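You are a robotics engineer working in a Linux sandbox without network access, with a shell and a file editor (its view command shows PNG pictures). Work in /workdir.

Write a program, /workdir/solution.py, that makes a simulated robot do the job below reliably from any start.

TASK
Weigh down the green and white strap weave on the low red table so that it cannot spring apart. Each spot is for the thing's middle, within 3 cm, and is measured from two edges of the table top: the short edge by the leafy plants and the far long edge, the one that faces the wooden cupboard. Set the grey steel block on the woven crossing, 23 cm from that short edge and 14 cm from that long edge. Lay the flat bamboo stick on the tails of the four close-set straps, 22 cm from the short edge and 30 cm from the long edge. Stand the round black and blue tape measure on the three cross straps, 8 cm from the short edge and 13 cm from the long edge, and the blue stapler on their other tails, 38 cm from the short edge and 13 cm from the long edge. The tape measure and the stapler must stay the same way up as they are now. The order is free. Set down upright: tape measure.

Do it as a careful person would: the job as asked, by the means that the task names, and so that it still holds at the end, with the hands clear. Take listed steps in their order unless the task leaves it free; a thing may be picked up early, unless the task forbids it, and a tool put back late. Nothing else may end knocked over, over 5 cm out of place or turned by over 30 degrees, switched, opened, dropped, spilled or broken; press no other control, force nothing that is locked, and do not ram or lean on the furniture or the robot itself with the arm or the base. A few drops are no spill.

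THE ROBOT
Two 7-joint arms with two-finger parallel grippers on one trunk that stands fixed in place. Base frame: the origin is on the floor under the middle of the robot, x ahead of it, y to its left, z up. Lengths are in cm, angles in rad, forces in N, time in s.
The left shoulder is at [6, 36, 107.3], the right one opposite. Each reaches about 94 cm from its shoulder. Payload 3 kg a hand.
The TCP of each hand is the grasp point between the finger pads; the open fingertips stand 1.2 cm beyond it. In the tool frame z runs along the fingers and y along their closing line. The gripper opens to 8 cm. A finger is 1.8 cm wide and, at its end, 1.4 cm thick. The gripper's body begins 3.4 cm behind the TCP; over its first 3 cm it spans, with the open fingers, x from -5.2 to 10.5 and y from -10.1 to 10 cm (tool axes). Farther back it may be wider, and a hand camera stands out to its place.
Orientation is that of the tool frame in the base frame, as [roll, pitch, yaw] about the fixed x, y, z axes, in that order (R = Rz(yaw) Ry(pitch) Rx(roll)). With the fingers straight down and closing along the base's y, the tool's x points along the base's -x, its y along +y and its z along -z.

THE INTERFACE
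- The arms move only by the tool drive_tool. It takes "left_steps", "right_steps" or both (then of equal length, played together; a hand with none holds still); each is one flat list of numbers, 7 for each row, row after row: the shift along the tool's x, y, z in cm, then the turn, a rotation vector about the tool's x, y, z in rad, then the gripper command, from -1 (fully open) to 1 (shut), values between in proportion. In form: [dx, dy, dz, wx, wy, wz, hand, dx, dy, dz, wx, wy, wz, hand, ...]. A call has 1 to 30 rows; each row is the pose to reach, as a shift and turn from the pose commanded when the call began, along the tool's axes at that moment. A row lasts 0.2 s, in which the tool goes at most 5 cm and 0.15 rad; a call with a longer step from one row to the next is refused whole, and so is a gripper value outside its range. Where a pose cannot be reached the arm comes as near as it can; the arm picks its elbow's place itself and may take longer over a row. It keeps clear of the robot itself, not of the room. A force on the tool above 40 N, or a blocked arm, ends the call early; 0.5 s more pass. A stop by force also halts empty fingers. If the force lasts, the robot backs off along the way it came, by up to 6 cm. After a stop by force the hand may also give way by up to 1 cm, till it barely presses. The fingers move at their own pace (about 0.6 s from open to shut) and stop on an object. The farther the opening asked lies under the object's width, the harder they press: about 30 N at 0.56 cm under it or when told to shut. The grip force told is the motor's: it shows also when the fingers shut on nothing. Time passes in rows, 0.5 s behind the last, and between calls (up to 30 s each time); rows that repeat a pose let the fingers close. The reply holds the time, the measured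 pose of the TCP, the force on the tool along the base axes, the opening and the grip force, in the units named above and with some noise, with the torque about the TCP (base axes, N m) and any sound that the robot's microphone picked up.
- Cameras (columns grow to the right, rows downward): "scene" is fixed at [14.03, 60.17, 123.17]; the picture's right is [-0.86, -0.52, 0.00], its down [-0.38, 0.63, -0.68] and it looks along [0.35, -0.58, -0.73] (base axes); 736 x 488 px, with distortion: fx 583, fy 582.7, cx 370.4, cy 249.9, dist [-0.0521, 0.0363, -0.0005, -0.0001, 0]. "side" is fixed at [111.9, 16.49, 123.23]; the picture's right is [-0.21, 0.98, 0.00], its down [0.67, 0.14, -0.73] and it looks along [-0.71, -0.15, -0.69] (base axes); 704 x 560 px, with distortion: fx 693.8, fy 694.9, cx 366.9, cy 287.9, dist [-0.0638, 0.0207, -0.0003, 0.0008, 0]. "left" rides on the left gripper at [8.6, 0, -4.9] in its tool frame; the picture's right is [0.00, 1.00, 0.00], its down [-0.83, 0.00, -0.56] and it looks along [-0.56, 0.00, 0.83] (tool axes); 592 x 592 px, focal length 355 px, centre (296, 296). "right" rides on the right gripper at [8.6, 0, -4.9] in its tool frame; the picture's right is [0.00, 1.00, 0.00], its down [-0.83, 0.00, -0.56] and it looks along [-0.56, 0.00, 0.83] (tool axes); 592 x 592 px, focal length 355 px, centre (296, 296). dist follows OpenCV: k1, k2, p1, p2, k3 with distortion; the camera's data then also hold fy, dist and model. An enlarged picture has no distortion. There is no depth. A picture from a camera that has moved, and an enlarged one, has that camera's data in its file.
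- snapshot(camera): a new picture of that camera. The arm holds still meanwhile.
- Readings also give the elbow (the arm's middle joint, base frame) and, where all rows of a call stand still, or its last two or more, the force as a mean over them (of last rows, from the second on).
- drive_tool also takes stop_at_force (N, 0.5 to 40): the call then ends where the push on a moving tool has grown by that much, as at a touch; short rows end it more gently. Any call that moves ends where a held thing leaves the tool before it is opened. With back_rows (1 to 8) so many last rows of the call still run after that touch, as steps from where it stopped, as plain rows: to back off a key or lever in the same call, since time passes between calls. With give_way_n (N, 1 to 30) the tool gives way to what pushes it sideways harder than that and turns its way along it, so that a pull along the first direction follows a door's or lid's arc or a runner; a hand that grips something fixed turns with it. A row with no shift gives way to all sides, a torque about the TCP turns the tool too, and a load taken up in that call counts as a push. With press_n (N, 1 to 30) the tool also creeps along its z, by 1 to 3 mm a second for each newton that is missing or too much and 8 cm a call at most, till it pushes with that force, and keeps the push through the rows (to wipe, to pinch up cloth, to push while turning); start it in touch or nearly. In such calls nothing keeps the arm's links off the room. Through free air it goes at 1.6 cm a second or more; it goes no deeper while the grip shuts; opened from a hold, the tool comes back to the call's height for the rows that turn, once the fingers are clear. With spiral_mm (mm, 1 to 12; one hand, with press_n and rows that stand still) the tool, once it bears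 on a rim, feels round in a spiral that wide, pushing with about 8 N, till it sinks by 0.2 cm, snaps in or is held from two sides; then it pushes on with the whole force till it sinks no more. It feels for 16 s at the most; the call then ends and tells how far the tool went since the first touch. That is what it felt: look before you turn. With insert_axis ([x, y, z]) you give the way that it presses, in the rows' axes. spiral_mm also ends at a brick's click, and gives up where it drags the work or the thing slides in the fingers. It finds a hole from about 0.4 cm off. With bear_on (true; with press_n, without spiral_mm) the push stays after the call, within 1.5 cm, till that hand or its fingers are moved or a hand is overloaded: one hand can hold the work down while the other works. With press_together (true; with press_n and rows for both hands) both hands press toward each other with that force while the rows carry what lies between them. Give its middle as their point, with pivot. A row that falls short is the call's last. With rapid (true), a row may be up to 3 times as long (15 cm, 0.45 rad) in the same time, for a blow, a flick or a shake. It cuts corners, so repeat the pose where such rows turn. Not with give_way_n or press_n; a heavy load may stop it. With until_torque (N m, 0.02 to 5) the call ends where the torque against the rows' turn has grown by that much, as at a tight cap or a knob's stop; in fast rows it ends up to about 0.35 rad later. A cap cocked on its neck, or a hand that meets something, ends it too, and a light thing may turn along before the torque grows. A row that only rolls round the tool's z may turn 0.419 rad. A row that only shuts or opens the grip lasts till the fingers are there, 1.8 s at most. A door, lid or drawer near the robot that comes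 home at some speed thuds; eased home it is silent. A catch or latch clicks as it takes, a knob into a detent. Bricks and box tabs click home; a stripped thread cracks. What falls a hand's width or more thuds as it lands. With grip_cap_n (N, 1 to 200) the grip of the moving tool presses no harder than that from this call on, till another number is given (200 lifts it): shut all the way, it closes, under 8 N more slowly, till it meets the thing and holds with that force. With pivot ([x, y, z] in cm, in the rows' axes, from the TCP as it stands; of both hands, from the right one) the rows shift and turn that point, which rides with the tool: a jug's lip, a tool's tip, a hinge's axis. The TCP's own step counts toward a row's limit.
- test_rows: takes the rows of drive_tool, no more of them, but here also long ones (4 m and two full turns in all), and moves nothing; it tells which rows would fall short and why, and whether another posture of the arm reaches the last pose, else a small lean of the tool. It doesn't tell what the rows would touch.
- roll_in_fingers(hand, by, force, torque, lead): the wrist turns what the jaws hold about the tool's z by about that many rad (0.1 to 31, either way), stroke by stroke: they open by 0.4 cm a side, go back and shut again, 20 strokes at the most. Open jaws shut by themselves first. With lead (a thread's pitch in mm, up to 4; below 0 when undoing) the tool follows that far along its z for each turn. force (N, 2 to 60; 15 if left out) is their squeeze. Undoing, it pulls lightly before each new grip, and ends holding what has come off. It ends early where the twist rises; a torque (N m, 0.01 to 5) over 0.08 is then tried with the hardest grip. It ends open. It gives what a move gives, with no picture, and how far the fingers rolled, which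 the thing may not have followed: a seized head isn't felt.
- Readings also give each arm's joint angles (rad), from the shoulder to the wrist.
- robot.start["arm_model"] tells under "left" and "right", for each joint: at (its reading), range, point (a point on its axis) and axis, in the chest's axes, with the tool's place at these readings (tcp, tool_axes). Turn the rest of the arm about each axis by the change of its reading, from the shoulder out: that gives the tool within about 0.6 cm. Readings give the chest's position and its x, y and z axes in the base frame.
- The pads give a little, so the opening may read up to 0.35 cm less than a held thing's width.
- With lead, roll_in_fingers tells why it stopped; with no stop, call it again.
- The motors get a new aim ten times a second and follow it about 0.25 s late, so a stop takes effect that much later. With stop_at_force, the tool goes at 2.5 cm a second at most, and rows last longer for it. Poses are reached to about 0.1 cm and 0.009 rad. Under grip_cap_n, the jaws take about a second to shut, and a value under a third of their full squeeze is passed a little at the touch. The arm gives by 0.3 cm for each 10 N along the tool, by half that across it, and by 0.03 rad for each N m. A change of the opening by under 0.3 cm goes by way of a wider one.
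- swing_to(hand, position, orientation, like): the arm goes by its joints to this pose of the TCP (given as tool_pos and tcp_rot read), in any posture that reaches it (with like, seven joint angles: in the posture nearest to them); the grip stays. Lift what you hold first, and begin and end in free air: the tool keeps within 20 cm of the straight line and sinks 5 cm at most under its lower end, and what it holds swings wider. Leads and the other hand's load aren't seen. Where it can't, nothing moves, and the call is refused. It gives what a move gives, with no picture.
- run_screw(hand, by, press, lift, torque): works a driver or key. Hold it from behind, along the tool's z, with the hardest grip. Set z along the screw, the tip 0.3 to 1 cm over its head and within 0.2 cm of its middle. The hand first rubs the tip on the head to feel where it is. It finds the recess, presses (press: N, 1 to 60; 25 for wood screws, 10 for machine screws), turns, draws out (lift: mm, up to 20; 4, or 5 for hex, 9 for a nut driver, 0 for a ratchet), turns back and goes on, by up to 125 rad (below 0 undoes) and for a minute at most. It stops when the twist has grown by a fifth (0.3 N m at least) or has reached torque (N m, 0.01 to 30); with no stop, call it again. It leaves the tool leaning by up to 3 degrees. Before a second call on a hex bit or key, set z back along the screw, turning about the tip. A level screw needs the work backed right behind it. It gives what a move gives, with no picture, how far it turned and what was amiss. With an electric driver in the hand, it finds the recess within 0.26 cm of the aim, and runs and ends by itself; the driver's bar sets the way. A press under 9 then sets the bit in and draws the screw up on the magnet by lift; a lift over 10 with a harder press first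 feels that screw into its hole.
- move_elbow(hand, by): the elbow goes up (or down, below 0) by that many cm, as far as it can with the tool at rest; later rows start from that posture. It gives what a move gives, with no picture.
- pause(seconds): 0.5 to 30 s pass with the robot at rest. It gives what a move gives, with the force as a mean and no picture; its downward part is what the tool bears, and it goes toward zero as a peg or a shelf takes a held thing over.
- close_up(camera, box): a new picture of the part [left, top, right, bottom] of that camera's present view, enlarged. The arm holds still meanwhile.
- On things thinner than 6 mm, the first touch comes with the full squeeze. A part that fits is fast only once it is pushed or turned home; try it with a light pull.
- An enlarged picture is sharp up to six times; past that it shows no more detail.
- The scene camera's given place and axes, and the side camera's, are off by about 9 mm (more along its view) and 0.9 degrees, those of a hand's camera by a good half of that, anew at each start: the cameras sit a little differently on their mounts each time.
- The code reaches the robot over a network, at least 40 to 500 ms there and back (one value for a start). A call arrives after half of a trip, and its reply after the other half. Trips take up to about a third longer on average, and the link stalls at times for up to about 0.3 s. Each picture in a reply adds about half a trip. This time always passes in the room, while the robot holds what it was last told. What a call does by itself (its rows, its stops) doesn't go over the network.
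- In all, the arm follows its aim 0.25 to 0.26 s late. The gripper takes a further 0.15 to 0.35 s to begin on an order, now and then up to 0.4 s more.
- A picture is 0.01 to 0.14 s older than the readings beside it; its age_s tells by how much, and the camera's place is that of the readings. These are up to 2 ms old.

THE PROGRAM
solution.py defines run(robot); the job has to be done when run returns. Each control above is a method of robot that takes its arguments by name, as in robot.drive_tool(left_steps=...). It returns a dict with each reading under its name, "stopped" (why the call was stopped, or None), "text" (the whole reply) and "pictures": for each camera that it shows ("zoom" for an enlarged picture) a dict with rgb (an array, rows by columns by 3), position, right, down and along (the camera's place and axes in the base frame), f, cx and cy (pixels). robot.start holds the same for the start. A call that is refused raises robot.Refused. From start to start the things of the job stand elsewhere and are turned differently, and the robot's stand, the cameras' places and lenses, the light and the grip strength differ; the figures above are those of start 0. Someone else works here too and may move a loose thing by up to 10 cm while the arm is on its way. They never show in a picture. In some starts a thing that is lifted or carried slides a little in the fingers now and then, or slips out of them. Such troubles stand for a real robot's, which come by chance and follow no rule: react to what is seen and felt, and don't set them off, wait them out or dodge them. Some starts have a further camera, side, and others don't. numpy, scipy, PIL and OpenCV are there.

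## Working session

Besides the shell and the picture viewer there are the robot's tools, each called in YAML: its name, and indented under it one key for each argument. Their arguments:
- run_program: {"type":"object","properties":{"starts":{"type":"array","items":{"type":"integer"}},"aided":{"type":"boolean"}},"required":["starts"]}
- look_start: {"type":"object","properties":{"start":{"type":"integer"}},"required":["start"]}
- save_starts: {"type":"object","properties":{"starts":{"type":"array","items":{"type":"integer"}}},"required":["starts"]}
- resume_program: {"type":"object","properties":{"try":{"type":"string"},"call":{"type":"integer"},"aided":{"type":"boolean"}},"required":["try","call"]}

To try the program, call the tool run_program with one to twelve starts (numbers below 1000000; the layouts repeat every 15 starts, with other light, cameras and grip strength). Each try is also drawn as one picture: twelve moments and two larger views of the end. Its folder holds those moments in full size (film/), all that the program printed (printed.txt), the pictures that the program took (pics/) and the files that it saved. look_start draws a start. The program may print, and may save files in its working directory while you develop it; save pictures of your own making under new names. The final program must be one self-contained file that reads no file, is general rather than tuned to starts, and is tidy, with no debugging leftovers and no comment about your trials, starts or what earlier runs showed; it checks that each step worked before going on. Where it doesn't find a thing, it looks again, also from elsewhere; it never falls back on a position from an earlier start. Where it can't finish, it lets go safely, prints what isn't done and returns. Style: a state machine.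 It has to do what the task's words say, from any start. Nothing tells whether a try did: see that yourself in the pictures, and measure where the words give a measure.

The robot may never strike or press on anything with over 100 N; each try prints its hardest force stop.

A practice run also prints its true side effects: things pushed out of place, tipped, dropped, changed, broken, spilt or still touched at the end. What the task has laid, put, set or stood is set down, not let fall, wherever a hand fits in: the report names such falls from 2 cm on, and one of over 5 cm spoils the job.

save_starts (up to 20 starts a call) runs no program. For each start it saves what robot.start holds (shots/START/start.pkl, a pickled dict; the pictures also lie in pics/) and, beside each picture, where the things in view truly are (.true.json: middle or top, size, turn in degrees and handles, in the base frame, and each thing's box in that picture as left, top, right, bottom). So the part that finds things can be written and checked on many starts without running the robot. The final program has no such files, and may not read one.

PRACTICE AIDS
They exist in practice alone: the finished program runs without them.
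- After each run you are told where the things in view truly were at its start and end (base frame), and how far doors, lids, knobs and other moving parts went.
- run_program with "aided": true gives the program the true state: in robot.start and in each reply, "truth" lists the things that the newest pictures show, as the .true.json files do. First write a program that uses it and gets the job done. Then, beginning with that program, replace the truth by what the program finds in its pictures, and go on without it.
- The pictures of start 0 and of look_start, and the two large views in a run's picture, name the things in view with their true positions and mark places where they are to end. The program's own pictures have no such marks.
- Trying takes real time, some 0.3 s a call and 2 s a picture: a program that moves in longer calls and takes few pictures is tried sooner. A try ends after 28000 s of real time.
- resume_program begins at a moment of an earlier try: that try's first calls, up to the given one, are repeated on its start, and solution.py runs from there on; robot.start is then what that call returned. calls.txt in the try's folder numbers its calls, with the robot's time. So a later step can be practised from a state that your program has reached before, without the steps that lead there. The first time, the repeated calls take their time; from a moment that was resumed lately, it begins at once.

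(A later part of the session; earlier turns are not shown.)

run_program:
  starts: [100,101,102,103,104,105,106,107]

```text
start 100: the program ran to its end; ended at 193 s after 129 calls; force stops 0; side effects: none; picture: runs/015_start100/film.png
truly, at the start (base frame, cm): steel weight middle [69.2, 29.1, 53.3], turned 90.0 degrees; red table top top [50.0, 5.0, 52.0], turned 88.0 degrees; bamboo packing stick middle [35.1, -12.8, 52.5], turned 90.0 degrees; tape measure middle [41.3, 5.2, 55.3], turned 90.0 degrees; stapler middle [34.1, 10.1, 53.7], turned 90.0 degrees; far cross strap on the red table middle [56.8, -8.8, 52.2]; first long strap on the red table middle [57.6, -6.9, 52.1]; middle cross strap on the red table middle [59.8, -5.7, 52.1]; second long strap on the red table middle [53.7, -5.8, 52.1]; third long strap on the red table middle [59.2, -3.3, 52.6]; near cross strap on the red table middle [63.0, -2.9, 52.3]; fourth long strap on the red table middle [56.1, -1.5, 52.1]; spare strap on the red table middle [44.5, 14.7, 52.1]; stapler arm middle [34.1, 10.3, 56.2], turned to -0.0 degrees (shut 0.0, open 9.0); low table middle [50.0, 5.0, 26.0], turned 88.0 degrees
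truly, at the end (base frame, cm): steel weight middle [57.6, -3.9, 53.4], turned 89.0 degrees; red table top top [50.0, 5.0, 52.0], turned 88.0 degrees; bamboo packing stick middle [41.2, -4.5, 52.5], turned 88.0 degrees; tape measure middle [57.9, -19.0, 55.4], turned -2.0 degrees; stapler middle [58.7, 11.0, 53.7], turned 178.0 degrees; stapler arm middle [58.6, 11.0, 56.2], turned to -0.0 degrees (shut 0.0, open 9.0); far cross strap on the red table middle [56.8, -8.8, 52.1]; second long strap on the red table middle [53.7, -5.8, 52.1]; spare strap on the red table middle [44.4, 14.7, 52.1]; first long strap on the red table middle [57.6, -6.9, 52.0]; middle cross strap on the red table middle [59.8, -5.7, 52.1]; third long strap on the red table middle [59.2, -3.4, 52.4]; fourth long strap on the red table middle [56.1, -1.5, 52.0]; near cross strap on the red table middle [63.0, -2.9, 52.3]; low table middle [50.0, 5.0, 26.0], turned 88.0 degrees
truly, parts that move: stapler arm turns from 0 (shut) to 9 (open) degrees: -0 at the start, -0 to -0 on the way, -0 at the end
Done: the tape measure is 0.0 cm from its spot.
Done: the steel block is 0.2 cm from its spot.
Done: the stapler is 0.2 cm from its spot.
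Done: the bamboo stick is 0.2 cm from its spot.

start 101: the program ran to its end; ended at 195 s after 132 calls; force stops 0; side effects: none; picture: runs/015_start101/film.png
truly, at the start (base frame, cm): steel weight middle [35.8, 24.1, 53.2], turned 90.0 degrees; red table top top [55.0, 0.0, 52.0], turned 88.0 degrees; bamboo packing stick middle [36.8, -18.1, 52.4], turned 90.0 degrees; tape measure middle [50.1, 1.7, 55.3], turned 90.0 degrees; stapler middle [42.0, 23.0, 53.6], turned 90.0 degrees; second long strap on the red table middle [58.7, -10.8, 52.1]; far cross strap on the red table middle [61.8, -13.8, 52.2]; first long strap on the red table middle [62.6, -11.9, 52.1]; fourth long strap on the red table middle [61.1, -6.5, 52.1]; middle cross strap on the red table middle [64.8, -10.7, 52.1]; third long strap on the red table middle [64.2, -8.3, 52.6]; stapler arm middle [42.0, 23.2, 56.1], turned to -0.0 degrees (shut 0.0, open 9.0); near cross strap on the red table middle [68.0, -7.9, 52.3]; spare strap on the red table middle [49.5, 9.7, 52.1]; low table middle [55.0, 0.0, 26.0], turned 88.0 degrees
truly, at the end (base frame, cm): steel weight middle [62.5, -8.5, 53.4], turned 88.0 degrees; red table top top [55.0, 0.0, 52.0], turned 88.0 degrees; bamboo packing stick middle [46.5, -8.8, 52.5], turned 88.0 degrees; tape measure middle [62.9, -23.7, 55.4], turned -2.0 degrees; stapler middle [64.1, 6.1, 53.7], turned 178.0 degrees; stapler arm middle [63.9, 6.1, 56.2], turned to -0.0 degrees (shut 0.0, open 9.0); far cross strap on the red table middle [61.8, -13.8, 52.1]; spare strap on the red table middle [49.5, 9.7, 52.1]; second long strap on the red table middle [58.7, -10.8, 52.1]; first long strap on the red table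 middle [62.6, -11.9, 52.0]; middle cross strap on the red table middle [64.8, -10.7, 52.1]; third long strap on the red table middle [64.2, -8.3, 52.4]; fourth long strap on the red table middle [61.1, -6.5, 52.0]; near cross strap on the red table middle [68.0, -7.9, 52.3]; low table middle [55.0, 0.0, 26.0], turned 88.0 degrees
truly, parts that move: stapler arm turns from 0 (shut) to 9 (open) degrees: -0 at the start, -0 to -0 on the way, -0 at the end
Done: the tape measure is 0.1 cm from its spot.
Done: the steel block is 0.2 cm from its spot.
Done: the stapler is 0.1 cm from its spot.
Done: the bamboo stick is 0.4 cm from its spot.

start 102: the program ran to its end; ended at 222 s after 134 calls; force stops 0; side effects: none; picture: runs/015_start102/film.png
truly, at the start (base frame, cm): steel weight middle [68.4, 2.2, 53.2], turned 90.0 degrees; red table top top [50.0, -5.0, 52.0], turned 88.0 degrees; bamboo packing stick middle [30.2, -28.7, 52.4], turned 90.0 degrees; tape measure middle [46.6, 11.0, 55.3], turned 90.0 degrees; stapler middle [31.5, 10.3, 53.6], turned 90.0 degrees; far cross strap on the red table middle [56.8, -18.8, 52.2]; first long strap on the red table middle [57.6, -16.9, 52.1]; middle cross strap on the red table middle [59.8, -15.7, 52.1]; second long strap on the red table middle [53.7, -15.8, 52.1]; third long strap on the red table middle [59.2, -13.3, 52.6]; near cross strap on the red table middle [63.0, -12.9, 52.3]; fourth long strap on the red table middle [56.1, -11.5, 52.1]; spare strap on the red table middle [44.5, 4.7, 52.1]; low table middle [50.0, -5.0, 26.0], turned 88.0 degrees; stapler arm middle [31.5, 10.5, 56.1], turned to -0.0 degrees (shut 0.0, open 9.0)
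truly, at the end (base frame, cm): steel weight middle [57.5, -13.6, 53.4], turned 88.0 degrees; red table top top [50.0, -5.0, 52.0], turned 88.0 degrees; bamboo packing stick middle [41.4, -14.3, 52.5], turned 88.0 degrees; tape measure middle [57.9, -28.5, 55.4], turned -2.0 degrees; stapler middle [58.6, 1.5, 53.7], turned -2.0 degrees; stapler arm middle [58.7, 1.5, 56.2], turned to -0.0 degrees (shut 0.0, open 9.0); far cross strap on the red table middle [56.8, -18.8, 52.1]; second long strap on the red table middle [53.7, -15.8, 52.1]; spare strap on the red table middle [44.5, 4.7, 52.1]; first long strap on the red table middle [57.6, -16.9, 52.0]; middle cross strap on the red table middle [59.8, -15.7, 52.1]; third long strap on the red table middle [59.2, -13.3, 52.4]; fourth long strap on the red table middle [56.1, -11.5, 52.0]; near cross strap on the red table middle [63.0, -12.9, 52.3]; low table middle [50.0, -5.0, 26.0], turned 88.0 degrees
truly, parts that move: stapler arm turns from 0 (shut) to 9 (open) degrees: -0 at the start, -0 to -0 on the way, -0 at the end
Done: the tape measure is 0.1 cm from its spot.
Done: the steel block is 0.2 cm from its spot.
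Done: the stapler is 0.0 cm from its spot.
Done: the bamboo stick is 0.3 cm from its spot.

start 103: the program ran to its end; ended at 184 s after 131 calls; force stops 0; side effects: none; picture: runs/015_start103/film.png
truly, at the start (base frame, cm): steel weight middle [53.1, 25.6, 53.2], turned 90.0 degrees; red table top top [55.0, 5.0, 52.0], turned 88.0 degrees; bamboo packing stick middle [44.9, -19.2, 52.3], turned 90.0 degrees; tape measure middle [51.5, 9.4, 55.3], turned 90.0 degrees; stapler middle [41.8, 27.2, 53.6], turned 90.0 degrees; far cross strap on the red table middle [61.8, -8.8, 52.2]; first long strap on the red table middle [62.6, -7.0, 52.1]; second long strap on the red table middle [58.7, -5.8, 52.1]; middle cross strap on the red table middle [64.8, -5.7, 52.1]; third long strap on the red table middle [64.2, -3.4, 52.6]; stapler arm middle [41.8, 27.3, 56.1], turned to -0.0 degrees (shut 0.0, open 9.0); fourth long strap on the red table middle [61.1, -1.6, 52.1]; near cross strap on the red table middle [68.0, -2.9, 52.3]; spare strap on the red table middle [49.5, 14.7, 52.1]; low table middle [55.0, 5.0, 26.0], turned 88.0 degrees
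truly, at the end (base frame, cm): steel weight middle [62.5, -3.5, 53.4], turned 89.0 degrees; red table top top [55.0, 5.0, 52.0], turned 88.0 degrees; bamboo packing stick middle [46.3, -4.1, 52.5], turned 88.0 degrees; tape measure middle [63.0, -18.6, 55.4], turned -2.0 degrees; stapler middle [64.0, 11.5, 53.7], turned 179.0 degrees; stapler arm middle [63.8, 11.5, 56.2], turned to -0.0 degrees (shut 0.0, open 9.0); far cross strap on the red table middle [61.8, -8.8, 52.1]; second long strap on the red table middle [58.7, -5.8, 52.1]; spare strap on the red table middle [49.5, 14.7, 52.1]; first long strap on the red table middle [62.6, -7.0, 52.0]; middle cross strap on the red table middle [64.8, -5.7, 52.1]; third long strap on the red table middle [64.2, -3.4, 52.4]; fourth long strap on the red table middle [61.1, -1.6, 52.0]; near cross strap on the red table middle [68.0, -2.9, 52.3]; low table middle [55.0, 5.0, 26.0], turned 88.0 degrees
truly, parts that move: stapler arm turns from 0 (shut) to 9 (open) degrees: -0 at the start, -0 to -0 on the way, -0 at the end
Done: the tape measure is 0.1 cm from its spot.
Done: the steel block is 0.1 cm from its spot.
Done: the stapler is 0.3 cm from its spot.
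Done: the bamboo stick is 0.0 cm from its spot.

start 104: the program ran to its end; ended at 204 s after 130 calls; force stops 0; side effects: none; picture: runs/015_start104/film.png
truly, at the start (base frame, cm): steel weight middle [68.4, 5.4, 53.2], turned 90.0 degrees; red table top top [50.0, 0.0, 52.0], turned 88.0 degrees; bamboo packing stick middle [32.7, -20.6, 52.4], turned 90.0 degrees; tape measure middle [48.5, 13.5, 55.4], turned 90.0 degrees; stapler middle [34.6, 15.4, 53.6], turned 90.0 degrees; far cross strap on the red table middle [56.8, -13.8, 52.2]; second long strap on the red table middle [53.7, -10.8, 52.1]; first long strap on the red table middle [57.6, -11.9, 52.1]; middle cross strap on the red table middle [59.8, -10.7, 52.1]; third long strap on the red table middle [59.2, -8.3, 52.6]; fourth long strap on the red table middle [56.1, -6.5, 52.1]; near cross strap on the red table middle [63.0, -7.9, 52.3]; spare strap on the red table middle [44.5, 9.7, 52.1]; low table middle [50.0, 0.0, 26.0], turned 88.0 degrees; stapler arm middle [34.6, 15.6, 56.1], turned to -0.0 degrees (shut 0.0, open 9.0)
truly, at the end (base frame, cm): steel weight middle [57.6, -8.8, 53.4], turned 88.0 degrees; red table top top [50.0, 0.0, 52.0], turned 88.0 degrees; bamboo packing stick middle [41.5, -9.4, 52.5], turned 89.0 degrees; tape measure middle [58.1, -23.6, 55.4], turned -2.0 degrees; stapler middle [59.1, 6.2, 53.7], turned -2.0 degrees; far cross strap on the red table middle [56.8, -13.8, 52.1]; stapler arm middle [59.2, 6.2, 56.2], turned to -0.0 degrees (shut 0.0, open 9.0); second long strap on the red table middle [53.7, -10.8, 52.1]; spare strap on the red table middle [44.5, 9.7, 52.1]; first long strap on the red table middle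 [57.6, -11.9, 52.0]; middle cross strap on the red table middle [59.8, -10.7, 52.1]; third long strap on the red table middle [59.2, -8.4, 52.4]; fourth long strap on the red table middle [56.1, -6.5, 52.0]; near cross strap on the red table middle [63.0, -7.9, 52.3]; low table middle [50.0, 0.0, 26.0], turned 88.0 degrees
truly, parts that move: stapler arm turns from 0 (shut) to 9 (open) degrees: -0 at the start, -0 to -0 on the way, -0 at the end
Done: the tape measure is 0.3 cm from its spot.
Done: the steel block is 0.1 cm from its spot.
Done: the stapler is 0.2 cm from its spot.
Done: the bamboo stick is 0.2 cm from its spot.

start 105: the program ran to its end; ended at 188 s after 129 calls; force stops 0; side effects: none; picture: runs/015_start105/film.png
truly, at the start (base frame, cm): steel weight middle [59.6, 31.8, 53.2], turned 90.0 degrees; red table top top [55.0, 5.0, 52.0], turned 88.0 degrees; bamboo packing stick middle [34.3, -17.5, 52.4], turned 90.0 degrees; tape measure middle [48.5, 11.3, 55.4], turned 90.0 degrees; stapler middle [37.7, 28.0, 53.6], turned 90.0 degrees; stapler arm middle [37.7, 28.1, 56.1], turned to -0.0 degrees (shut 0.0, open 9.0); far cross strap on the red table middle [61.8, -8.8, 52.2]; spare strap on the red table middle [49.5, 14.7, 52.1]; first long strap on the red table middle [62.6, -7.0, 52.1]; middle cross strap on the red table middle [64.8, -5.7, 52.1]; second long strap on the red table middle [58.7, -5.8, 52.1]; third long strap on the red table middle [64.2, -3.4, 52.6]; near cross strap on the red table middle [68.0, -2.9, 52.3]; fourth long strap on the red table middle [61.1, -1.6, 52.1]; low table middle [55.0, 5.0, 26.0], turned 88.0 degrees
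truly, at the end (base frame, cm): steel weight middle [62.5, -3.8, 53.4], turned 89.0 degrees; red table top top [55.0, 5.0, 52.0], turned 88.0 degrees; bamboo packing stick middle [46.5, -4.1, 52.5], turned 88.0 degrees; tape measure middle [63.0, -18.7, 55.4], turned -2.0 degrees; stapler middle [64.0, 11.3, 53.7], turned 179.0 degrees; stapler arm middle [63.9, 11.3, 56.2], turned to -0.0 degrees (shut 0.0, open 9.0); far cross strap on the red table middle [61.8, -8.8, 52.1]; second long strap on the red table middle [58.7, -5.8, 52.1]; spare strap on the red table middle [49.4, 14.7, 52.1]; first long strap on the red table middle [62.6, -7.0, 52.0]; middle cross strap on the red table middle [64.8, -5.7, 52.1]; third long strap on the red table middle [64.2, -3.4, 52.4]; fourth long strap on the red table middle [61.1, -1.6, 52.0]; near cross strap on the red table middle [68.0, -2.9, 52.3]; low table middle [55.0, 5.0, 26.0], turned 88.0 degrees
truly, parts that move: stapler arm turns from 0 (shut) to 9 (open) degrees: -0 at the start, -0 to -0 on the way, -0 at the end
Done: the tape measure is 0.1 cm from its spot.
Done: the steel block is 0.2 cm from its spot.
Done: the stapler is 0.1 cm from its spot.
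Done: the bamboo stick is 0.1 cm from its spot.

start 106: the program ran to its end; ended at 251 s after 157 calls; force stops 0; side effects: none; picture: runs/015_start106/film.png
truly, at the start (base frame, cm): steel weight middle [47.9, 8.2, 53.3], turned 90.0 degrees; red table top top [55.0, -5.0, 52.0], turned 88.0 degrees; bamboo packing stick middle [44.0, -28.0, 52.4], turned 90.0 degrees; tape measure middle [53.1, 3.6, 55.4], turned 90.0 degrees; stapler middle [38.8, 15.8, 53.6], turned 90.0 degrees; spare strap on the red table middle [49.5, 4.7, 52.1]; stapler arm middle [38.8, 15.9, 56.1], turned to -0.0 degrees (shut 0.0, open 9.0); far cross strap on the red table middle [61.8, -18.8, 52.2]; low table middle [55.0, -5.0, 26.0], turned 88.0 degrees; first long strap on the red table middle [62.6, -17.0, 52.1]; fourth long strap on the red table middle [61.1, -11.6, 52.1]; second long strap on the red table middle [58.7, -15.8, 52.1]; middle cross strap on the red table middle [64.8, -15.7, 52.1]; third long strap on the red table middle [64.2, -13.4, 52.6]; near cross strap on the red table middle [68.0, -12.9, 52.3]
truly, at the end (base frame, cm): steel weight middle [62.7, -13.6, 53.4], turned 88.0 degrees; red table top top [55.0, -5.0, 52.0], turned 88.0 degrees; bamboo packing stick middle [46.7, -14.0, 52.5], turned 88.0 degrees; tape measure middle [63.2, -28.7, 55.4], turned -4.0 degrees; stapler middle [64.2, 1.2, 53.7], turned 178.0 degrees; far cross strap on the red table middle [61.8, -18.8, 52.1]; stapler arm middle [64.1, 1.2, 56.2], turned to -0.0 degrees (shut 0.0, open 9.0); second long strap on the red table middle [58.7, -15.8, 52.1]; spare strap on the red table middle [49.5, 4.6, 52.1]; first long strap on the red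 table middle [62.6, -17.0, 52.0]; middle cross strap on the red table middle [64.8, -15.7, 52.1]; third long strap on the red table middle [64.3, -13.4, 52.4]; fourth long strap on the red table middle [61.2, -11.6, 52.0]; near cross strap on the red table middle [68.0, -12.9, 52.3]; low table middle [55.0, -5.0, 26.0], turned 88.0 degrees
truly, parts that move: stapler arm turns from 0 (shut) to 9 (open) degrees: -0 at the start, -0 to 0.2 on the way, -0 at the end
Done: the tape measure is 0.3 cm from its spot.
Done: the steel block is 0.2 cm from its spot.
Done: the stapler is 0.1 cm from its spot.
Done: the bamboo stick is 0.1 cm from its spot.

start 107: the program ran to its end; ended at 246 s after 161 calls; force stops 0; side effects: none; picture: runs/015_start107/film.png
truly, at the start (base frame, cm): steel weight middle [57.8, 11.0, 53.3], turned 90.0 degrees; red table top top [60.0, 0.0, 52.0], turned 88.0 degrees; bamboo packing stick middle [40.2, -22.0, 52.4], turned 90.0 degrees; tape measure middle [45.7, 3.7, 55.4], turned 90.0 degrees; stapler middle [52.3, 11.5, 53.7], turned 90.0 degrees; stapler arm middle [52.3, 11.7, 56.2], turned to -0.0 degrees (shut 0.0, open 9.0); spare strap on the red table middle [54.5, 9.7, 52.1]; second long strap on the red table middle [63.7, -10.8, 52.1]; far cross strap on the red table middle [66.8, -13.8, 52.2]; first long strap on the red table middle [67.6, -11.9, 52.1]; low table middle [60.0, 0.0, 26.0], turned 88.0 degrees; fourth long strap on the red table middle [66.1, -6.5, 52.1]; middle cross strap on the red table middle [69.8, -10.7, 52.1]; third long strap on the red table middle [69.2, -8.3, 52.6]; near cross strap on the red table middle [73.0, -7.9, 52.3]
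truly, at the end (base frame, cm): steel weight middle [67.3, -8.6, 53.4], turned 89.0 degrees; red table top top [60.0, 0.0, 52.0], turned 88.0 degrees; bamboo packing stick middle [51.3, -9.2, 52.5], turned 88.0 degrees; tape measure middle [67.8, -23.6, 55.4], turned -1.0 degrees; stapler middle [68.7, 6.2, 53.7], turned 178.0 degrees; far cross strap on the red table middle [66.8, -13.8, 52.1]; stapler arm middle [68.6, 6.2, 56.2], turned to -0.0 degrees (shut 0.0, open 9.0); second long strap on the red table middle [63.7, -10.8, 52.1]; spare strap on the red table middle [54.4, 9.8, 52.1]; first long strap on the red table middle [67.6, -11.9, 52.0]; middle cross strap on the red table middle [69.8, -10.7, 52.1]; third long strap on the red table middle [69.2, -8.3, 52.4]; fourth long strap on the red table middle [66.1, -6.5, 52.0]; near cross strap on the red table middle [73.0, -7.9, 52.3]; low table middle [60.0, 0.0, 26.0], turned 88.0 degrees
truly, parts that move: stapler arm turns from 0 (shut) to 9 (open) degrees: -0 at the start, -0 to -0 on the way, -0 at the end
Done: the tape measure is 0.2 cm from its spot.
Done: the steel block is 0.1 cm from its spot.
Done: the stapler is 0.1 cm from its spot.
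Done: the bamboo stick is 0.1 cm from its spot.
```

run_program:
  starts: [108,109,110,111,112,113,114]

```text
start 108: the program ran to its end; ended at 233 s after 130 calls; force stops 0; side effects: none; picture: runs/016_start108/film.png
truly, at the start (base frame, cm): steel weight middle [49.8, 25.6, 53.2], turned 90.0 degrees; red table top top [50.0, 0.0, 52.0], turned 88.0 degrees; bamboo packing stick middle [31.1, -9.0, 52.4], turned 90.0 degrees; tape measure middle [47.1, 13.0, 55.4], turned 90.0 degrees; stapler middle [35.3, 17.9, 53.6], turned 90.0 degrees; far cross strap on the red table middle [56.8, -13.8, 52.2]; first long strap on the red table middle [57.6, -12.0, 52.1]; middle cross strap on the red table middle [59.8, -10.7, 52.1]; third long strap on the red table middle [59.2, -8.4, 52.6]; second long strap on the red table middle [53.7, -10.8, 52.1]; near cross strap on the red table middle [63.0, -7.9, 52.3]; fourth long strap on the red table middle [56.1, -6.6, 52.1]; spare strap on the red table middle [44.5, 9.7, 52.1]; stapler arm middle [35.3, 18.0, 56.1], turned to -0.0 degrees (shut 0.0, open 9.0); low table middle [50.0, 0.0, 26.0], turned 88.0 degrees
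truly, at the end (base frame, cm): steel weight middle [57.5, -8.8, 53.4], turned 88.0 degrees; red table top top [50.0, 0.0, 52.0], turned 88.0 degrees; bamboo packing stick middle [41.4, -9.4, 52.5], turned 88.0 degrees; tape measure middle [58.0, -23.9, 55.4], turned -2.0 degrees; stapler middle [58.9, 6.3, 53.7], turned -3.0 degrees; stapler arm middle [59.0, 6.3, 56.2], turned to -0.0 degrees (shut 0.0, open 9.0); spare strap on the red table middle [44.5, 9.7, 52.1]; far cross strap on the red table middle [56.8, -13.8, 52.1]; second long strap on the red table middle [53.7, -10.8, 52.1]; first long strap on the red table middle [57.6, -12.0, 52.0]; middle cross strap on the red table middle [59.8, -10.7, 52.1]; third long strap on the red table middle [59.2, -8.4, 52.4]; fourth long strap on the red table middle [56.1, -6.6, 52.0]; near cross strap on the red table middle [63.0, -7.9, 52.3]; low table middle [50.0, 0.0, 26.0], turned 88.0 degrees
truly, parts that move: stapler arm turns from 0 (shut) to 9 (open) degrees: -0 at the start, -0 to -0 on the way, -0 at the end
Done: the tape measure is 0.2 cm from its spot.
Done: the steel block is 0.2 cm from its spot.
Done: the stapler is 0.1 cm from its spot.
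Done: the bamboo stick is 0.2 cm from its spot.

start 109: the program ran to its end; ended at 221 s after 154 calls; force stops 0; side effects: none; picture: runs/016_start109/film.png
truly, at the start (base frame, cm): steel weight middle [54.7, 21.5, 53.2], turned 90.0 degrees; red table top top [55.0, -5.0, 52.0], turned 88.0 degrees; bamboo packing stick middle [35.6, -12.8, 52.4], turned 90.0 degrees; tape measure middle [46.9, 3.7, 55.4], turned 90.0 degrees; stapler middle [56.3, 6.3, 53.7], turned 90.0 degrees; stapler arm middle [56.3, 6.5, 56.2], turned to -0.0 degrees (shut 0.0, open 9.0); second long strap on the red table middle [58.7, -15.8, 52.1]; far cross strap on the red table middle [61.8, -18.8, 52.2]; first long strap on the red table middle [62.6, -16.9, 52.1]; middle cross strap on the red table middle [64.8, -15.7, 52.1]; fourth long strap on the red table middle [61.1, -11.5, 52.1]; third long strap on the red table middle [64.2, -13.3, 52.6]; spare strap on the red table middle [49.5, 4.7, 52.1]; near cross strap on the red table middle [68.0, -12.9, 52.3]; low table middle [55.0, -5.0, 26.0], turned 88.0 degrees
truly, at the end (base frame, cm): steel weight middle [62.7, -13.4, 53.4], turned 88.0 degrees; red table top top [55.0, -5.0, 52.0], turned 88.0 degrees; bamboo packing stick middle [46.3, -14.2, 52.5], turned 88.0 degrees; tape measure middle [63.0, -28.5, 55.4], turned -2.0 degrees; stapler middle [63.9, 1.2, 53.7], turned 178.0 degrees; stapler arm middle [63.7, 1.2, 56.2], turned to -0.0 degrees (shut 0.0, open 9.0); far cross strap on the red table middle [61.8, -18.8, 52.1]; second long strap on the red table middle [58.7, -15.8, 52.1]; spare strap on the red table middle [49.5, 4.7, 52.1]; first long strap on the red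 table middle [62.6, -16.9, 52.0]; middle cross strap on the red table middle [64.8, -15.7, 52.1]; third long strap on the red table middle [64.2, -13.3, 52.4]; fourth long strap on the red table middle [61.1, -11.5, 52.0]; near cross strap on the red table middle [68.0, -12.9, 52.3]; low table middle [55.0, -5.0, 26.0], turned 88.0 degrees
truly, parts that move: stapler arm turns from 0 (shut) to 9 (open) degrees: -0 at the start, -0 to -0 on the way, -0 at the end
Done: the tape measure is 0.2 cm from its spot.
Done: the steel block is 0.3 cm from its spot.
Done: the stapler is 0.2 cm from its spot.
Done: the bamboo stick is 0.2 cm from its spot.

start 110: the program ran to its end; ended at 205 s after 135 calls; force stops 0; side effects: none; picture: runs/016_start110/film.png
truly, at the start (base frame, cm): steel weight middle [49.6, 14.0, 53.2], turned 90.0 degrees; red table top top [55.0, -5.0, 52.0], turned 88.0 degrees; bamboo packing stick middle [36.8, -22.6, 52.4], turned 91.0 degrees; tape measure middle [53.4, 1.2, 55.4], turned 90.0 degrees; stapler middle [44.3, 20.9, 53.6], turned 90.0 degrees; stapler arm middle [44.3, 21.1, 56.1], turned to -0.0 degrees (shut 0.0, open 9.0); spare strap on the red table middle [49.5, 4.7, 52.1]; second long strap on the red table middle [58.7, -15.8, 52.1]; far cross strap on the red table middle [61.8, -18.8, 52.2]; first long strap on the red table middle [62.6, -16.9, 52.1]; fourth long strap on the red table middle [61.1, -11.5, 52.1]; middle cross strap on the red table middle [64.8, -15.7, 52.1]; third long strap on the red table middle [64.2, -13.3, 52.6]; near cross strap on the red table middle [68.0, -12.9, 52.3]; low table middle [55.0, -5.0, 26.0], turned 88.0 degrees
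truly, at the end (base frame, cm): steel weight middle [62.4, -13.7, 53.4], turned 89.0 degrees; red table top top [55.0, -5.0, 52.0], turned 88.0 degrees; bamboo packing stick middle [46.4, -14.5, 52.5], turned 88.0 degrees; tape measure middle [63.1, -28.7, 55.4], turned -2.0 degrees; stapler middle [64.0, 1.2, 53.7], turned 178.0 degrees; stapler arm middle [63.9, 1.2, 56.2], turned to -0.0 degrees (shut 0.0, open 9.0); far cross strap on the red table middle [61.8, -18.8, 52.1]; second long strap on the red table middle [58.7, -15.8, 52.1]; spare strap on the red table middle [49.5, 4.7, 52.1]; first long strap on the red table middle [62.6, -16.9, 52.0]; middle cross strap on the red table middle [64.8, -15.7, 52.1]; third long strap on the red table middle [64.2, -13.3, 52.4]; fourth long strap on the red table middle [61.1, -11.5, 52.0]; near cross strap on the red table middle [68.0, -12.9, 52.3]; low table middle [55.0, -5.0, 26.0], turned 88.0 degrees
truly, parts that move: stapler arm turns from 0 (shut) to 9 (open) degrees: -0 at the start, -0 to -0 on the way, -0 at the end
Done: the tape measure is 0.2 cm from its spot.
Done: the steel block is 0.1 cm from its spot.
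Done: the stapler is 0.2 cm from its spot.
Done: the bamboo stick is 0.4 cm from its spot.

start 111: the program ran to its end; ended at 312 s after 182 calls; force stops 0; side effects: none; picture: runs/016_start111/film.png
truly, at the start (base frame, cm): steel weight middle [57.1, 15.8, 53.3], turned 90.0 degrees; red table top top [55.0, 0.0, 52.0], turned 88.0 degrees; bamboo packing stick middle [56.3, -22.4, 52.3], turned 90.0 degrees; tape measure middle [45.8, -0.3, 55.3], turned 90.0 degrees; stapler middle [50.6, 14.0, 53.6], turned 90.0 degrees; second long strap on the red table middle [58.7, -10.8, 52.1]; far cross strap on the red table middle [61.8, -13.8, 52.2]; first long strap on the red table middle [62.6, -11.9, 52.1]; stapler arm middle [50.6, 14.2, 56.2], turned to -0.0 degrees (shut 0.0, open 9.0); middle cross strap on the red table middle [64.8, -10.7, 52.1]; fourth long strap on the red table middle [61.1, -6.5, 52.1]; third long strap on the red table middle [64.2, -8.3, 52.6]; near cross strap on the red table middle [68.0, -7.9, 52.3]; spare strap on the red table middle [49.5, 9.7, 52.1]; low table middle [55.0, 0.0, 26.0], turned 88.0 degrees
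truly, at the end (base frame, cm): steel weight middle [62.5, -8.7, 53.4], turned 89.0 degrees; red table top top [55.0, 0.0, 52.0], turned 88.0 degrees; bamboo packing stick middle [46.4, -9.0, 52.5], turned 88.0 degrees; tape measure middle [62.9, -23.8, 55.4], turned -3.0 degrees; stapler middle [64.0, 6.1, 53.7], turned 178.0 degrees; stapler arm middle [63.9, 6.1, 56.2], turned to -0.0 degrees (shut 0.0, open 9.0); far cross strap on the red table middle [61.8, -13.8, 52.1]; second long strap on the red table middle [58.7, -10.8, 52.1]; spare strap on the red table middle [49.5, 9.7, 52.1]; first long strap on the red table middle [62.6, -11.9, 52.0]; middle cross strap on the red table middle [64.8, -10.7, 52.1]; third long strap on the red table middle [64.2, -8.4, 52.4]; fourth long strap on the red table middle [61.1, -6.5, 52.0]; near cross strap on the red table middle [68.0, -7.9, 52.3]; low table middle [55.0, 0.0, 26.0], turned 88.0 degrees
truly, parts that move: stapler arm turns from 0 (shut) to 9 (open) degrees: -0 at the start, -0 to -0 on the way, -0 at the end
Done: the tape measure is 0.1 cm from its spot.
Done: the steel block is 0.1 cm from its spot.
Done: the stapler is 0.1 cm from its spot.
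Done: the bamboo stick is 0.1 cm from its spot.

start 112: the program ran to its end; ended at 224 s after 134 calls; force stops 0; side effects: none; picture: runs/016_start112/film.png
truly, at the start (base frame, cm): steel weight middle [48.3, 25.8, 53.2], turned 90.0 degrees; red table top top [45.0, 0.0, 52.0], turned 88.0 degrees; bamboo packing stick middle [45.5, -21.5, 52.4], turned 91.0 degrees; tape measure middle [31.6, 3.1, 55.4], turned 90.0 degrees; stapler middle [39.7, 15.6, 53.6], turned 90.0 degrees; far cross strap on the red table middle [51.8, -13.8, 52.2]; stapler arm middle [39.7, 15.8, 56.1], turned to -0.0 degrees (shut 0.0, open 9.0); first long strap on the red table middle [52.6, -12.0, 52.1]; middle cross strap on the red table middle [54.8, -10.7, 52.1]; third long strap on the red table middle [54.2, -8.4, 52.6]; second long strap on the red table middle [48.6, -10.9, 52.1]; near cross strap on the red table middle [57.9, -7.9, 52.3]; fourth long strap on the red table middle [51.1, -6.6, 52.1]; spare strap on the red table middle [39.5, 9.7, 52.1]; low table middle [45.0, 0.0, 26.0], turned 88.0 degrees
truly, at the end (base frame, cm): steel weight middle [52.4, -8.5, 53.4], turned 89.0 degrees; red table top top [45.0, 0.0, 52.0], turned 88.0 degrees; bamboo packing stick middle [36.3, -9.3, 52.5], turned 89.0 degrees; tape measure middle [53.1, -23.7, 55.4], turned -1.0 degrees; stapler middle [53.6, 6.5, 53.7], turned -2.0 degrees; stapler arm middle [53.7, 6.5, 56.2], turned to -0.0 degrees (shut 0.0, open 9.0); far cross strap on the red table middle [51.8, -13.8, 52.1]; second long strap on the red table middle [48.6, -10.8, 52.1]; spare strap on the red table middle [39.5, 9.7, 52.1]; first long strap on the red table middle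 [52.6, -12.0, 52.0]; middle cross strap on the red table middle [54.8, -10.7, 52.1]; third long strap on the red table middle [54.2, -8.4, 52.4]; fourth long strap on the red table middle [51.1, -6.6, 52.0]; near cross strap on the red table middle [58.0, -7.9, 52.3]; low table middle [45.0, 0.0, 26.0], turned 88.0 degrees
truly, parts that move: stapler arm turns from 0 (shut) to 9 (open) degrees: -0 at the start, -0 to -0 on the way, -0 at the end
Done: the tape measure is 0.2 cm from its spot.
Done: the steel block is 0.1 cm from its spot.
Done: the stapler is 0.2 cm from its spot.
Done: the bamboo stick is 0.1 cm from its spot.

start 113: the program ran to its end; ended at 239 s after 166 calls; force stops 0; side effects: none; picture: runs/016_start113/film.png
truly, at the start (base frame, cm): steel weight middle [38.3, 22.8, 53.2], turned 90.0 degrees; red table top top [55.0, -5.0, 52.0], turned 88.0 degrees; bamboo packing stick middle [44.8, -26.2, 52.4], turned 90.0 degrees; tape measure middle [48.0, 3.6, 55.4], turned 90.0 degrees; stapler middle [43.0, 6.6, 53.6], turned 90.0 degrees; second long strap on the red table middle [58.7, -15.8, 52.1]; spare strap on the red table middle [49.5, 4.7, 52.1]; far cross strap on the red table middle [61.8, -18.8, 52.2]; stapler arm middle [43.0, 6.8, 56.2], turned to -0.0 degrees (shut 0.0, open 9.0); first long strap on the red table middle [62.6, -16.9, 52.1]; fourth long strap on the red table middle [61.1, -11.5, 52.1]; middle cross strap on the red table middle [64.8, -15.7, 52.1]; third long strap on the red table middle [64.2, -13.3, 52.6]; near cross strap on the red table middle [68.0, -12.9, 52.3]; low table middle [55.0, -5.0, 26.0], turned 88.0 degrees
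truly, at the end (base frame, cm): steel weight middle [62.4, -13.3, 53.4], turned 89.0 degrees; red table top top [55.0, -5.0, 52.0], turned 88.0 degrees; bamboo packing stick middle [46.4, -13.9, 52.5], turned 88.0 degrees; tape measure middle [62.9, -28.4, 55.4], turned -2.0 degrees; stapler middle [63.8, 1.4, 53.7], turned 179.0 degrees; far cross strap on the red table middle [61.8, -18.8, 52.1]; stapler arm middle [63.7, 1.4, 56.2], turned to -0.0 degrees (shut 0.0, open 9.0); second long strap on the red table middle [58.7, -15.8, 52.1]; spare strap on the red table middle [49.5, 4.7, 52.1]; first long strap on the red table middle [62.6, -16.9, 52.0]; middle cross strap on the red table middle [64.8, -15.7, 52.1]; third long strap on the red table middle [64.2, -13.3, 52.4]; fourth long strap on the red table middle [61.1, -11.5, 52.0]; near cross strap on the red table middle [68.0, -12.9, 52.3]; low table middle [55.0, -5.0, 26.0], turned 88.0 degrees
truly, parts that move: stapler arm turns from 0 (shut) to 9 (open) degrees: -0 at the start, -0 to -0 on the way, -0 at the end
Done: the tape measure is 0.2 cm from its spot.
Done: the steel block is 0.2 cm from its spot.
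Done: the stapler is 0.1 cm from its spot.
Done: the bamboo stick is 0.1 cm from its spot.

start 114: the program ran to its end; ended at 272 s after 158 calls; force stops 0; side effects: none; picture: runs/016_start114/film.png
truly, at the start (base frame, cm): steel weight middle [60.1, 20.0, 53.2], turned 90.0 degrees; red table top top [55.0, -5.0, 52.0], turned 88.0 degrees; bamboo packing stick middle [36.8, -29.2, 52.3], turned 90.0 degrees; tape measure middle [45.7, 0.9, 55.4], turned 90.0 degrees; stapler middle [37.4, -1.3, 53.7], turned 90.0 degrees; spare strap on the red table middle [49.5, 4.7, 52.1]; second long strap on the red table middle [58.7, -15.8, 52.1]; far cross strap on the red table middle [61.8, -18.8, 52.2]; first long strap on the red table middle [62.6, -16.9, 52.1]; middle cross strap on the red table middle [64.8, -15.7, 52.1]; fourth long strap on the red table middle [61.1, -11.5, 52.1]; third long strap on the red table middle [64.2, -13.3, 52.6]; low table middle [55.0, -5.0, 26.0], turned 88.0 degrees; stapler arm middle [37.4, -1.2, 56.2], turned to -0.0 degrees (shut 0.0, open 9.0); near cross strap on the red table middle [68.0, -12.9, 52.3]
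truly, at the end (base frame, cm): steel weight middle [62.5, -13.4, 53.4], turned 88.0 degrees; red table top top [55.0, -5.0, 52.0], turned 88.0 degrees; bamboo packing stick middle [46.5, -14.1, 52.5], turned 88.0 degrees; tape measure middle [62.9, -28.5, 55.4], turned -2.0 degrees; stapler middle [64.1, 1.2, 53.7], turned 178.0 degrees; stapler arm middle [63.9, 1.2, 56.2], turned to -0.0 degrees (shut 0.0, open 9.0); far cross strap on the red table middle [61.8, -18.8, 52.1]; second long strap on the red table middle [58.7, -15.8, 52.1]; spare strap on the red table middle [49.5, 4.7, 52.1]; first long strap on the red table middle [62.6, -16.9, 52.0]; middle cross strap on the red table middle [64.8, -15.7, 52.1]; third long strap on the red table middle [64.2, -13.3, 52.4]; fourth long strap on the red table middle [61.1, -11.5, 52.0]; near cross strap on the red table middle [68.0, -12.9, 52.3]; low table middle [55.0, -5.0, 26.0], turned 88.0 degrees
truly, parts that move: stapler arm turns from 0 (shut) to 9 (open) degrees: -0 at the start, -0 to -0 on the way, -0 at the end
Done: the tape measure is 0.2 cm from its spot.
Done: the steel block is 0.2 cm from its spot.
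Done: the stapler is 0.2 cm from its spot.
Done: the bamboo stick is 0.1 cm from its spot.
```

View /workdir/runs/015_start107/film.png

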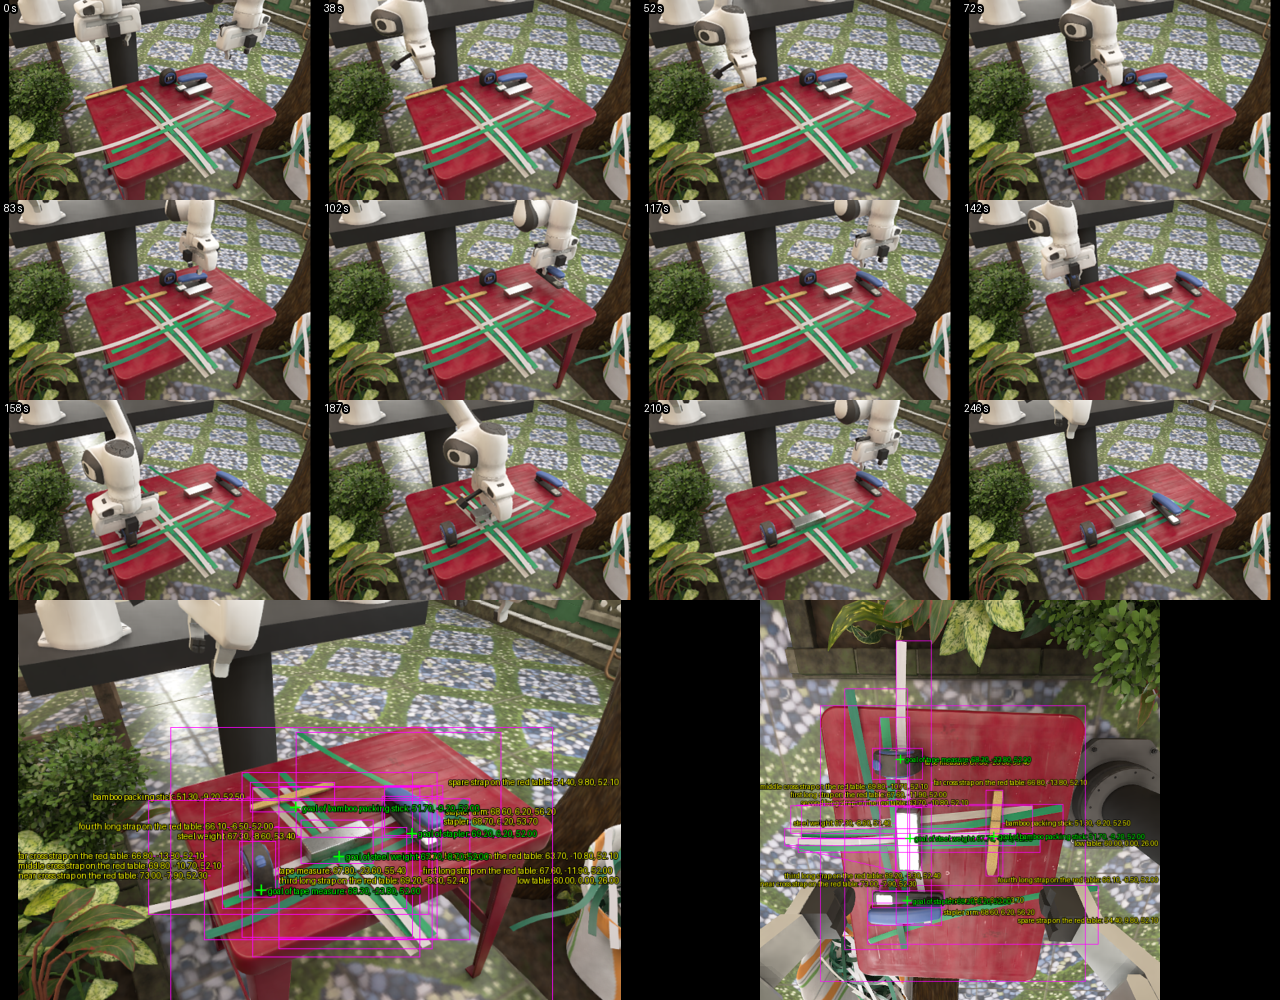

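```bash
cd /workdir && ls runs/016_start111; cat runs/016_start111/printed.txt; tail -5 runs/016_start111/calls.txt
python3 - <<'E'
import numpy as np
G=np.array([(7.7,-8.7),(-8.3,-9.2),(8.3,-23.8),(9.2,6.2)])
R={100:((50,5),(57.6,-3.9),(41.2,-4.5),(57.9,-19.0),(58.7,11.0)),
101:((55,0),(62.5,-8.5),(46.5,-8.8),(62.9,-23.7),(64.1,6.1)),
102:((50,-5),(57.5,-13.6),(41.4,-14.3),(57.9,-28.5),(58.6,1.5)),
103:((55,5),(62.5,-3.5),(46.3,-4.1),(63.0,-18.6),(64.0,11.5)),
104:((50,0),(57.6,-8.8),(41.5,-9.4),(58.1,-23.6),(59.1,6.2)),
105:((55,5),(62.5,-3.8),(46.5,-4.1),(63.0,-18.7),(64.0,11.3)),
106:((55,-5),(62.7,-13.6),(46.7,-14.0),(63.2,-28.7),(64.2,1.2)),
107:((60,0),(67.3,-8.6),(51.3,-9.2),(67.8,-23.6),(68.7,6.2)),
108:((50,0),(57.5,-8.8),(41.4,-9.4),(58.0,-23.9),(58.9,6.3)),
109:((55,-5),(62.7,-13.4),(46.3,-14.2),(63.0,-28.5),(63.9,1.2)),
110:((55,-5),(62.4,-13.7),(46.4,-14.5),(63.1,-28.7),(64.0,1.2)),
111:((55,0),(62.5,-8.7),(46.4,-9.0),(62.9,-23.8),(64.0,6.1)),
112:((45,0),(52.4,-8.5),(36.3,-9.3),(53.1,-23.7),(53.6,6.5)),
113:((55,-5),(62.4,-13.3),(46.4,-13.9),(62.9,-28.4),(63.8,1.4)),
114:((55,-5),(62.5,-13.4),(46.5,-14.1),(62.9,-28.5),(64.1,1.2))}
for k,v in R.items():
    v=np.array(v); print(k,np.linalg.norm(v[1:]-v[0]-G,axis=1).round(1))
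E
```

```text
calls.txt
film
film.png
pics
printed.txt
solution.py
Done: the tape measure is 0.1 cm from its spot.
Done: the steel block is 0.1 cm from its spot.
Done: the stapler is 0.1 cm from its spot.
Done: the bamboo stick is 0.1 cm from its spot.
178 306.3 s snapshot
179 308.5 s drive_tool
180 311.0 s drive_tool
181 311.2 s snapshot
182 311.6 s snapshot
100 [0.2 0.6 0.4 0.5]
101 [0.3 0.4 0.4 0.1]
102 [0.2 0.3 0.5 0.7]
103 [0.3 0.4 0.4 0.4]
104 [0.1 0.3 0.3 0.1]
105 [0.2 0.2 0.3 0.2]
106 [0.1 0.2 0.1 0. ]
107 [0.4 0.4 0.5 0.5]
108 [0.2 0.4 0.3 0.3]
109 [0.3 0.4 0.4 0.3]
110 [0.3 0.4 0.2 0.2]
111 [0.2 0.4 0.4 0.2]
112 [0.4 0.4 0.2 0.7]
113 [0.5 0.4 0.6 0.4]
114 [0.4 0.2 0.5 0.1]
```

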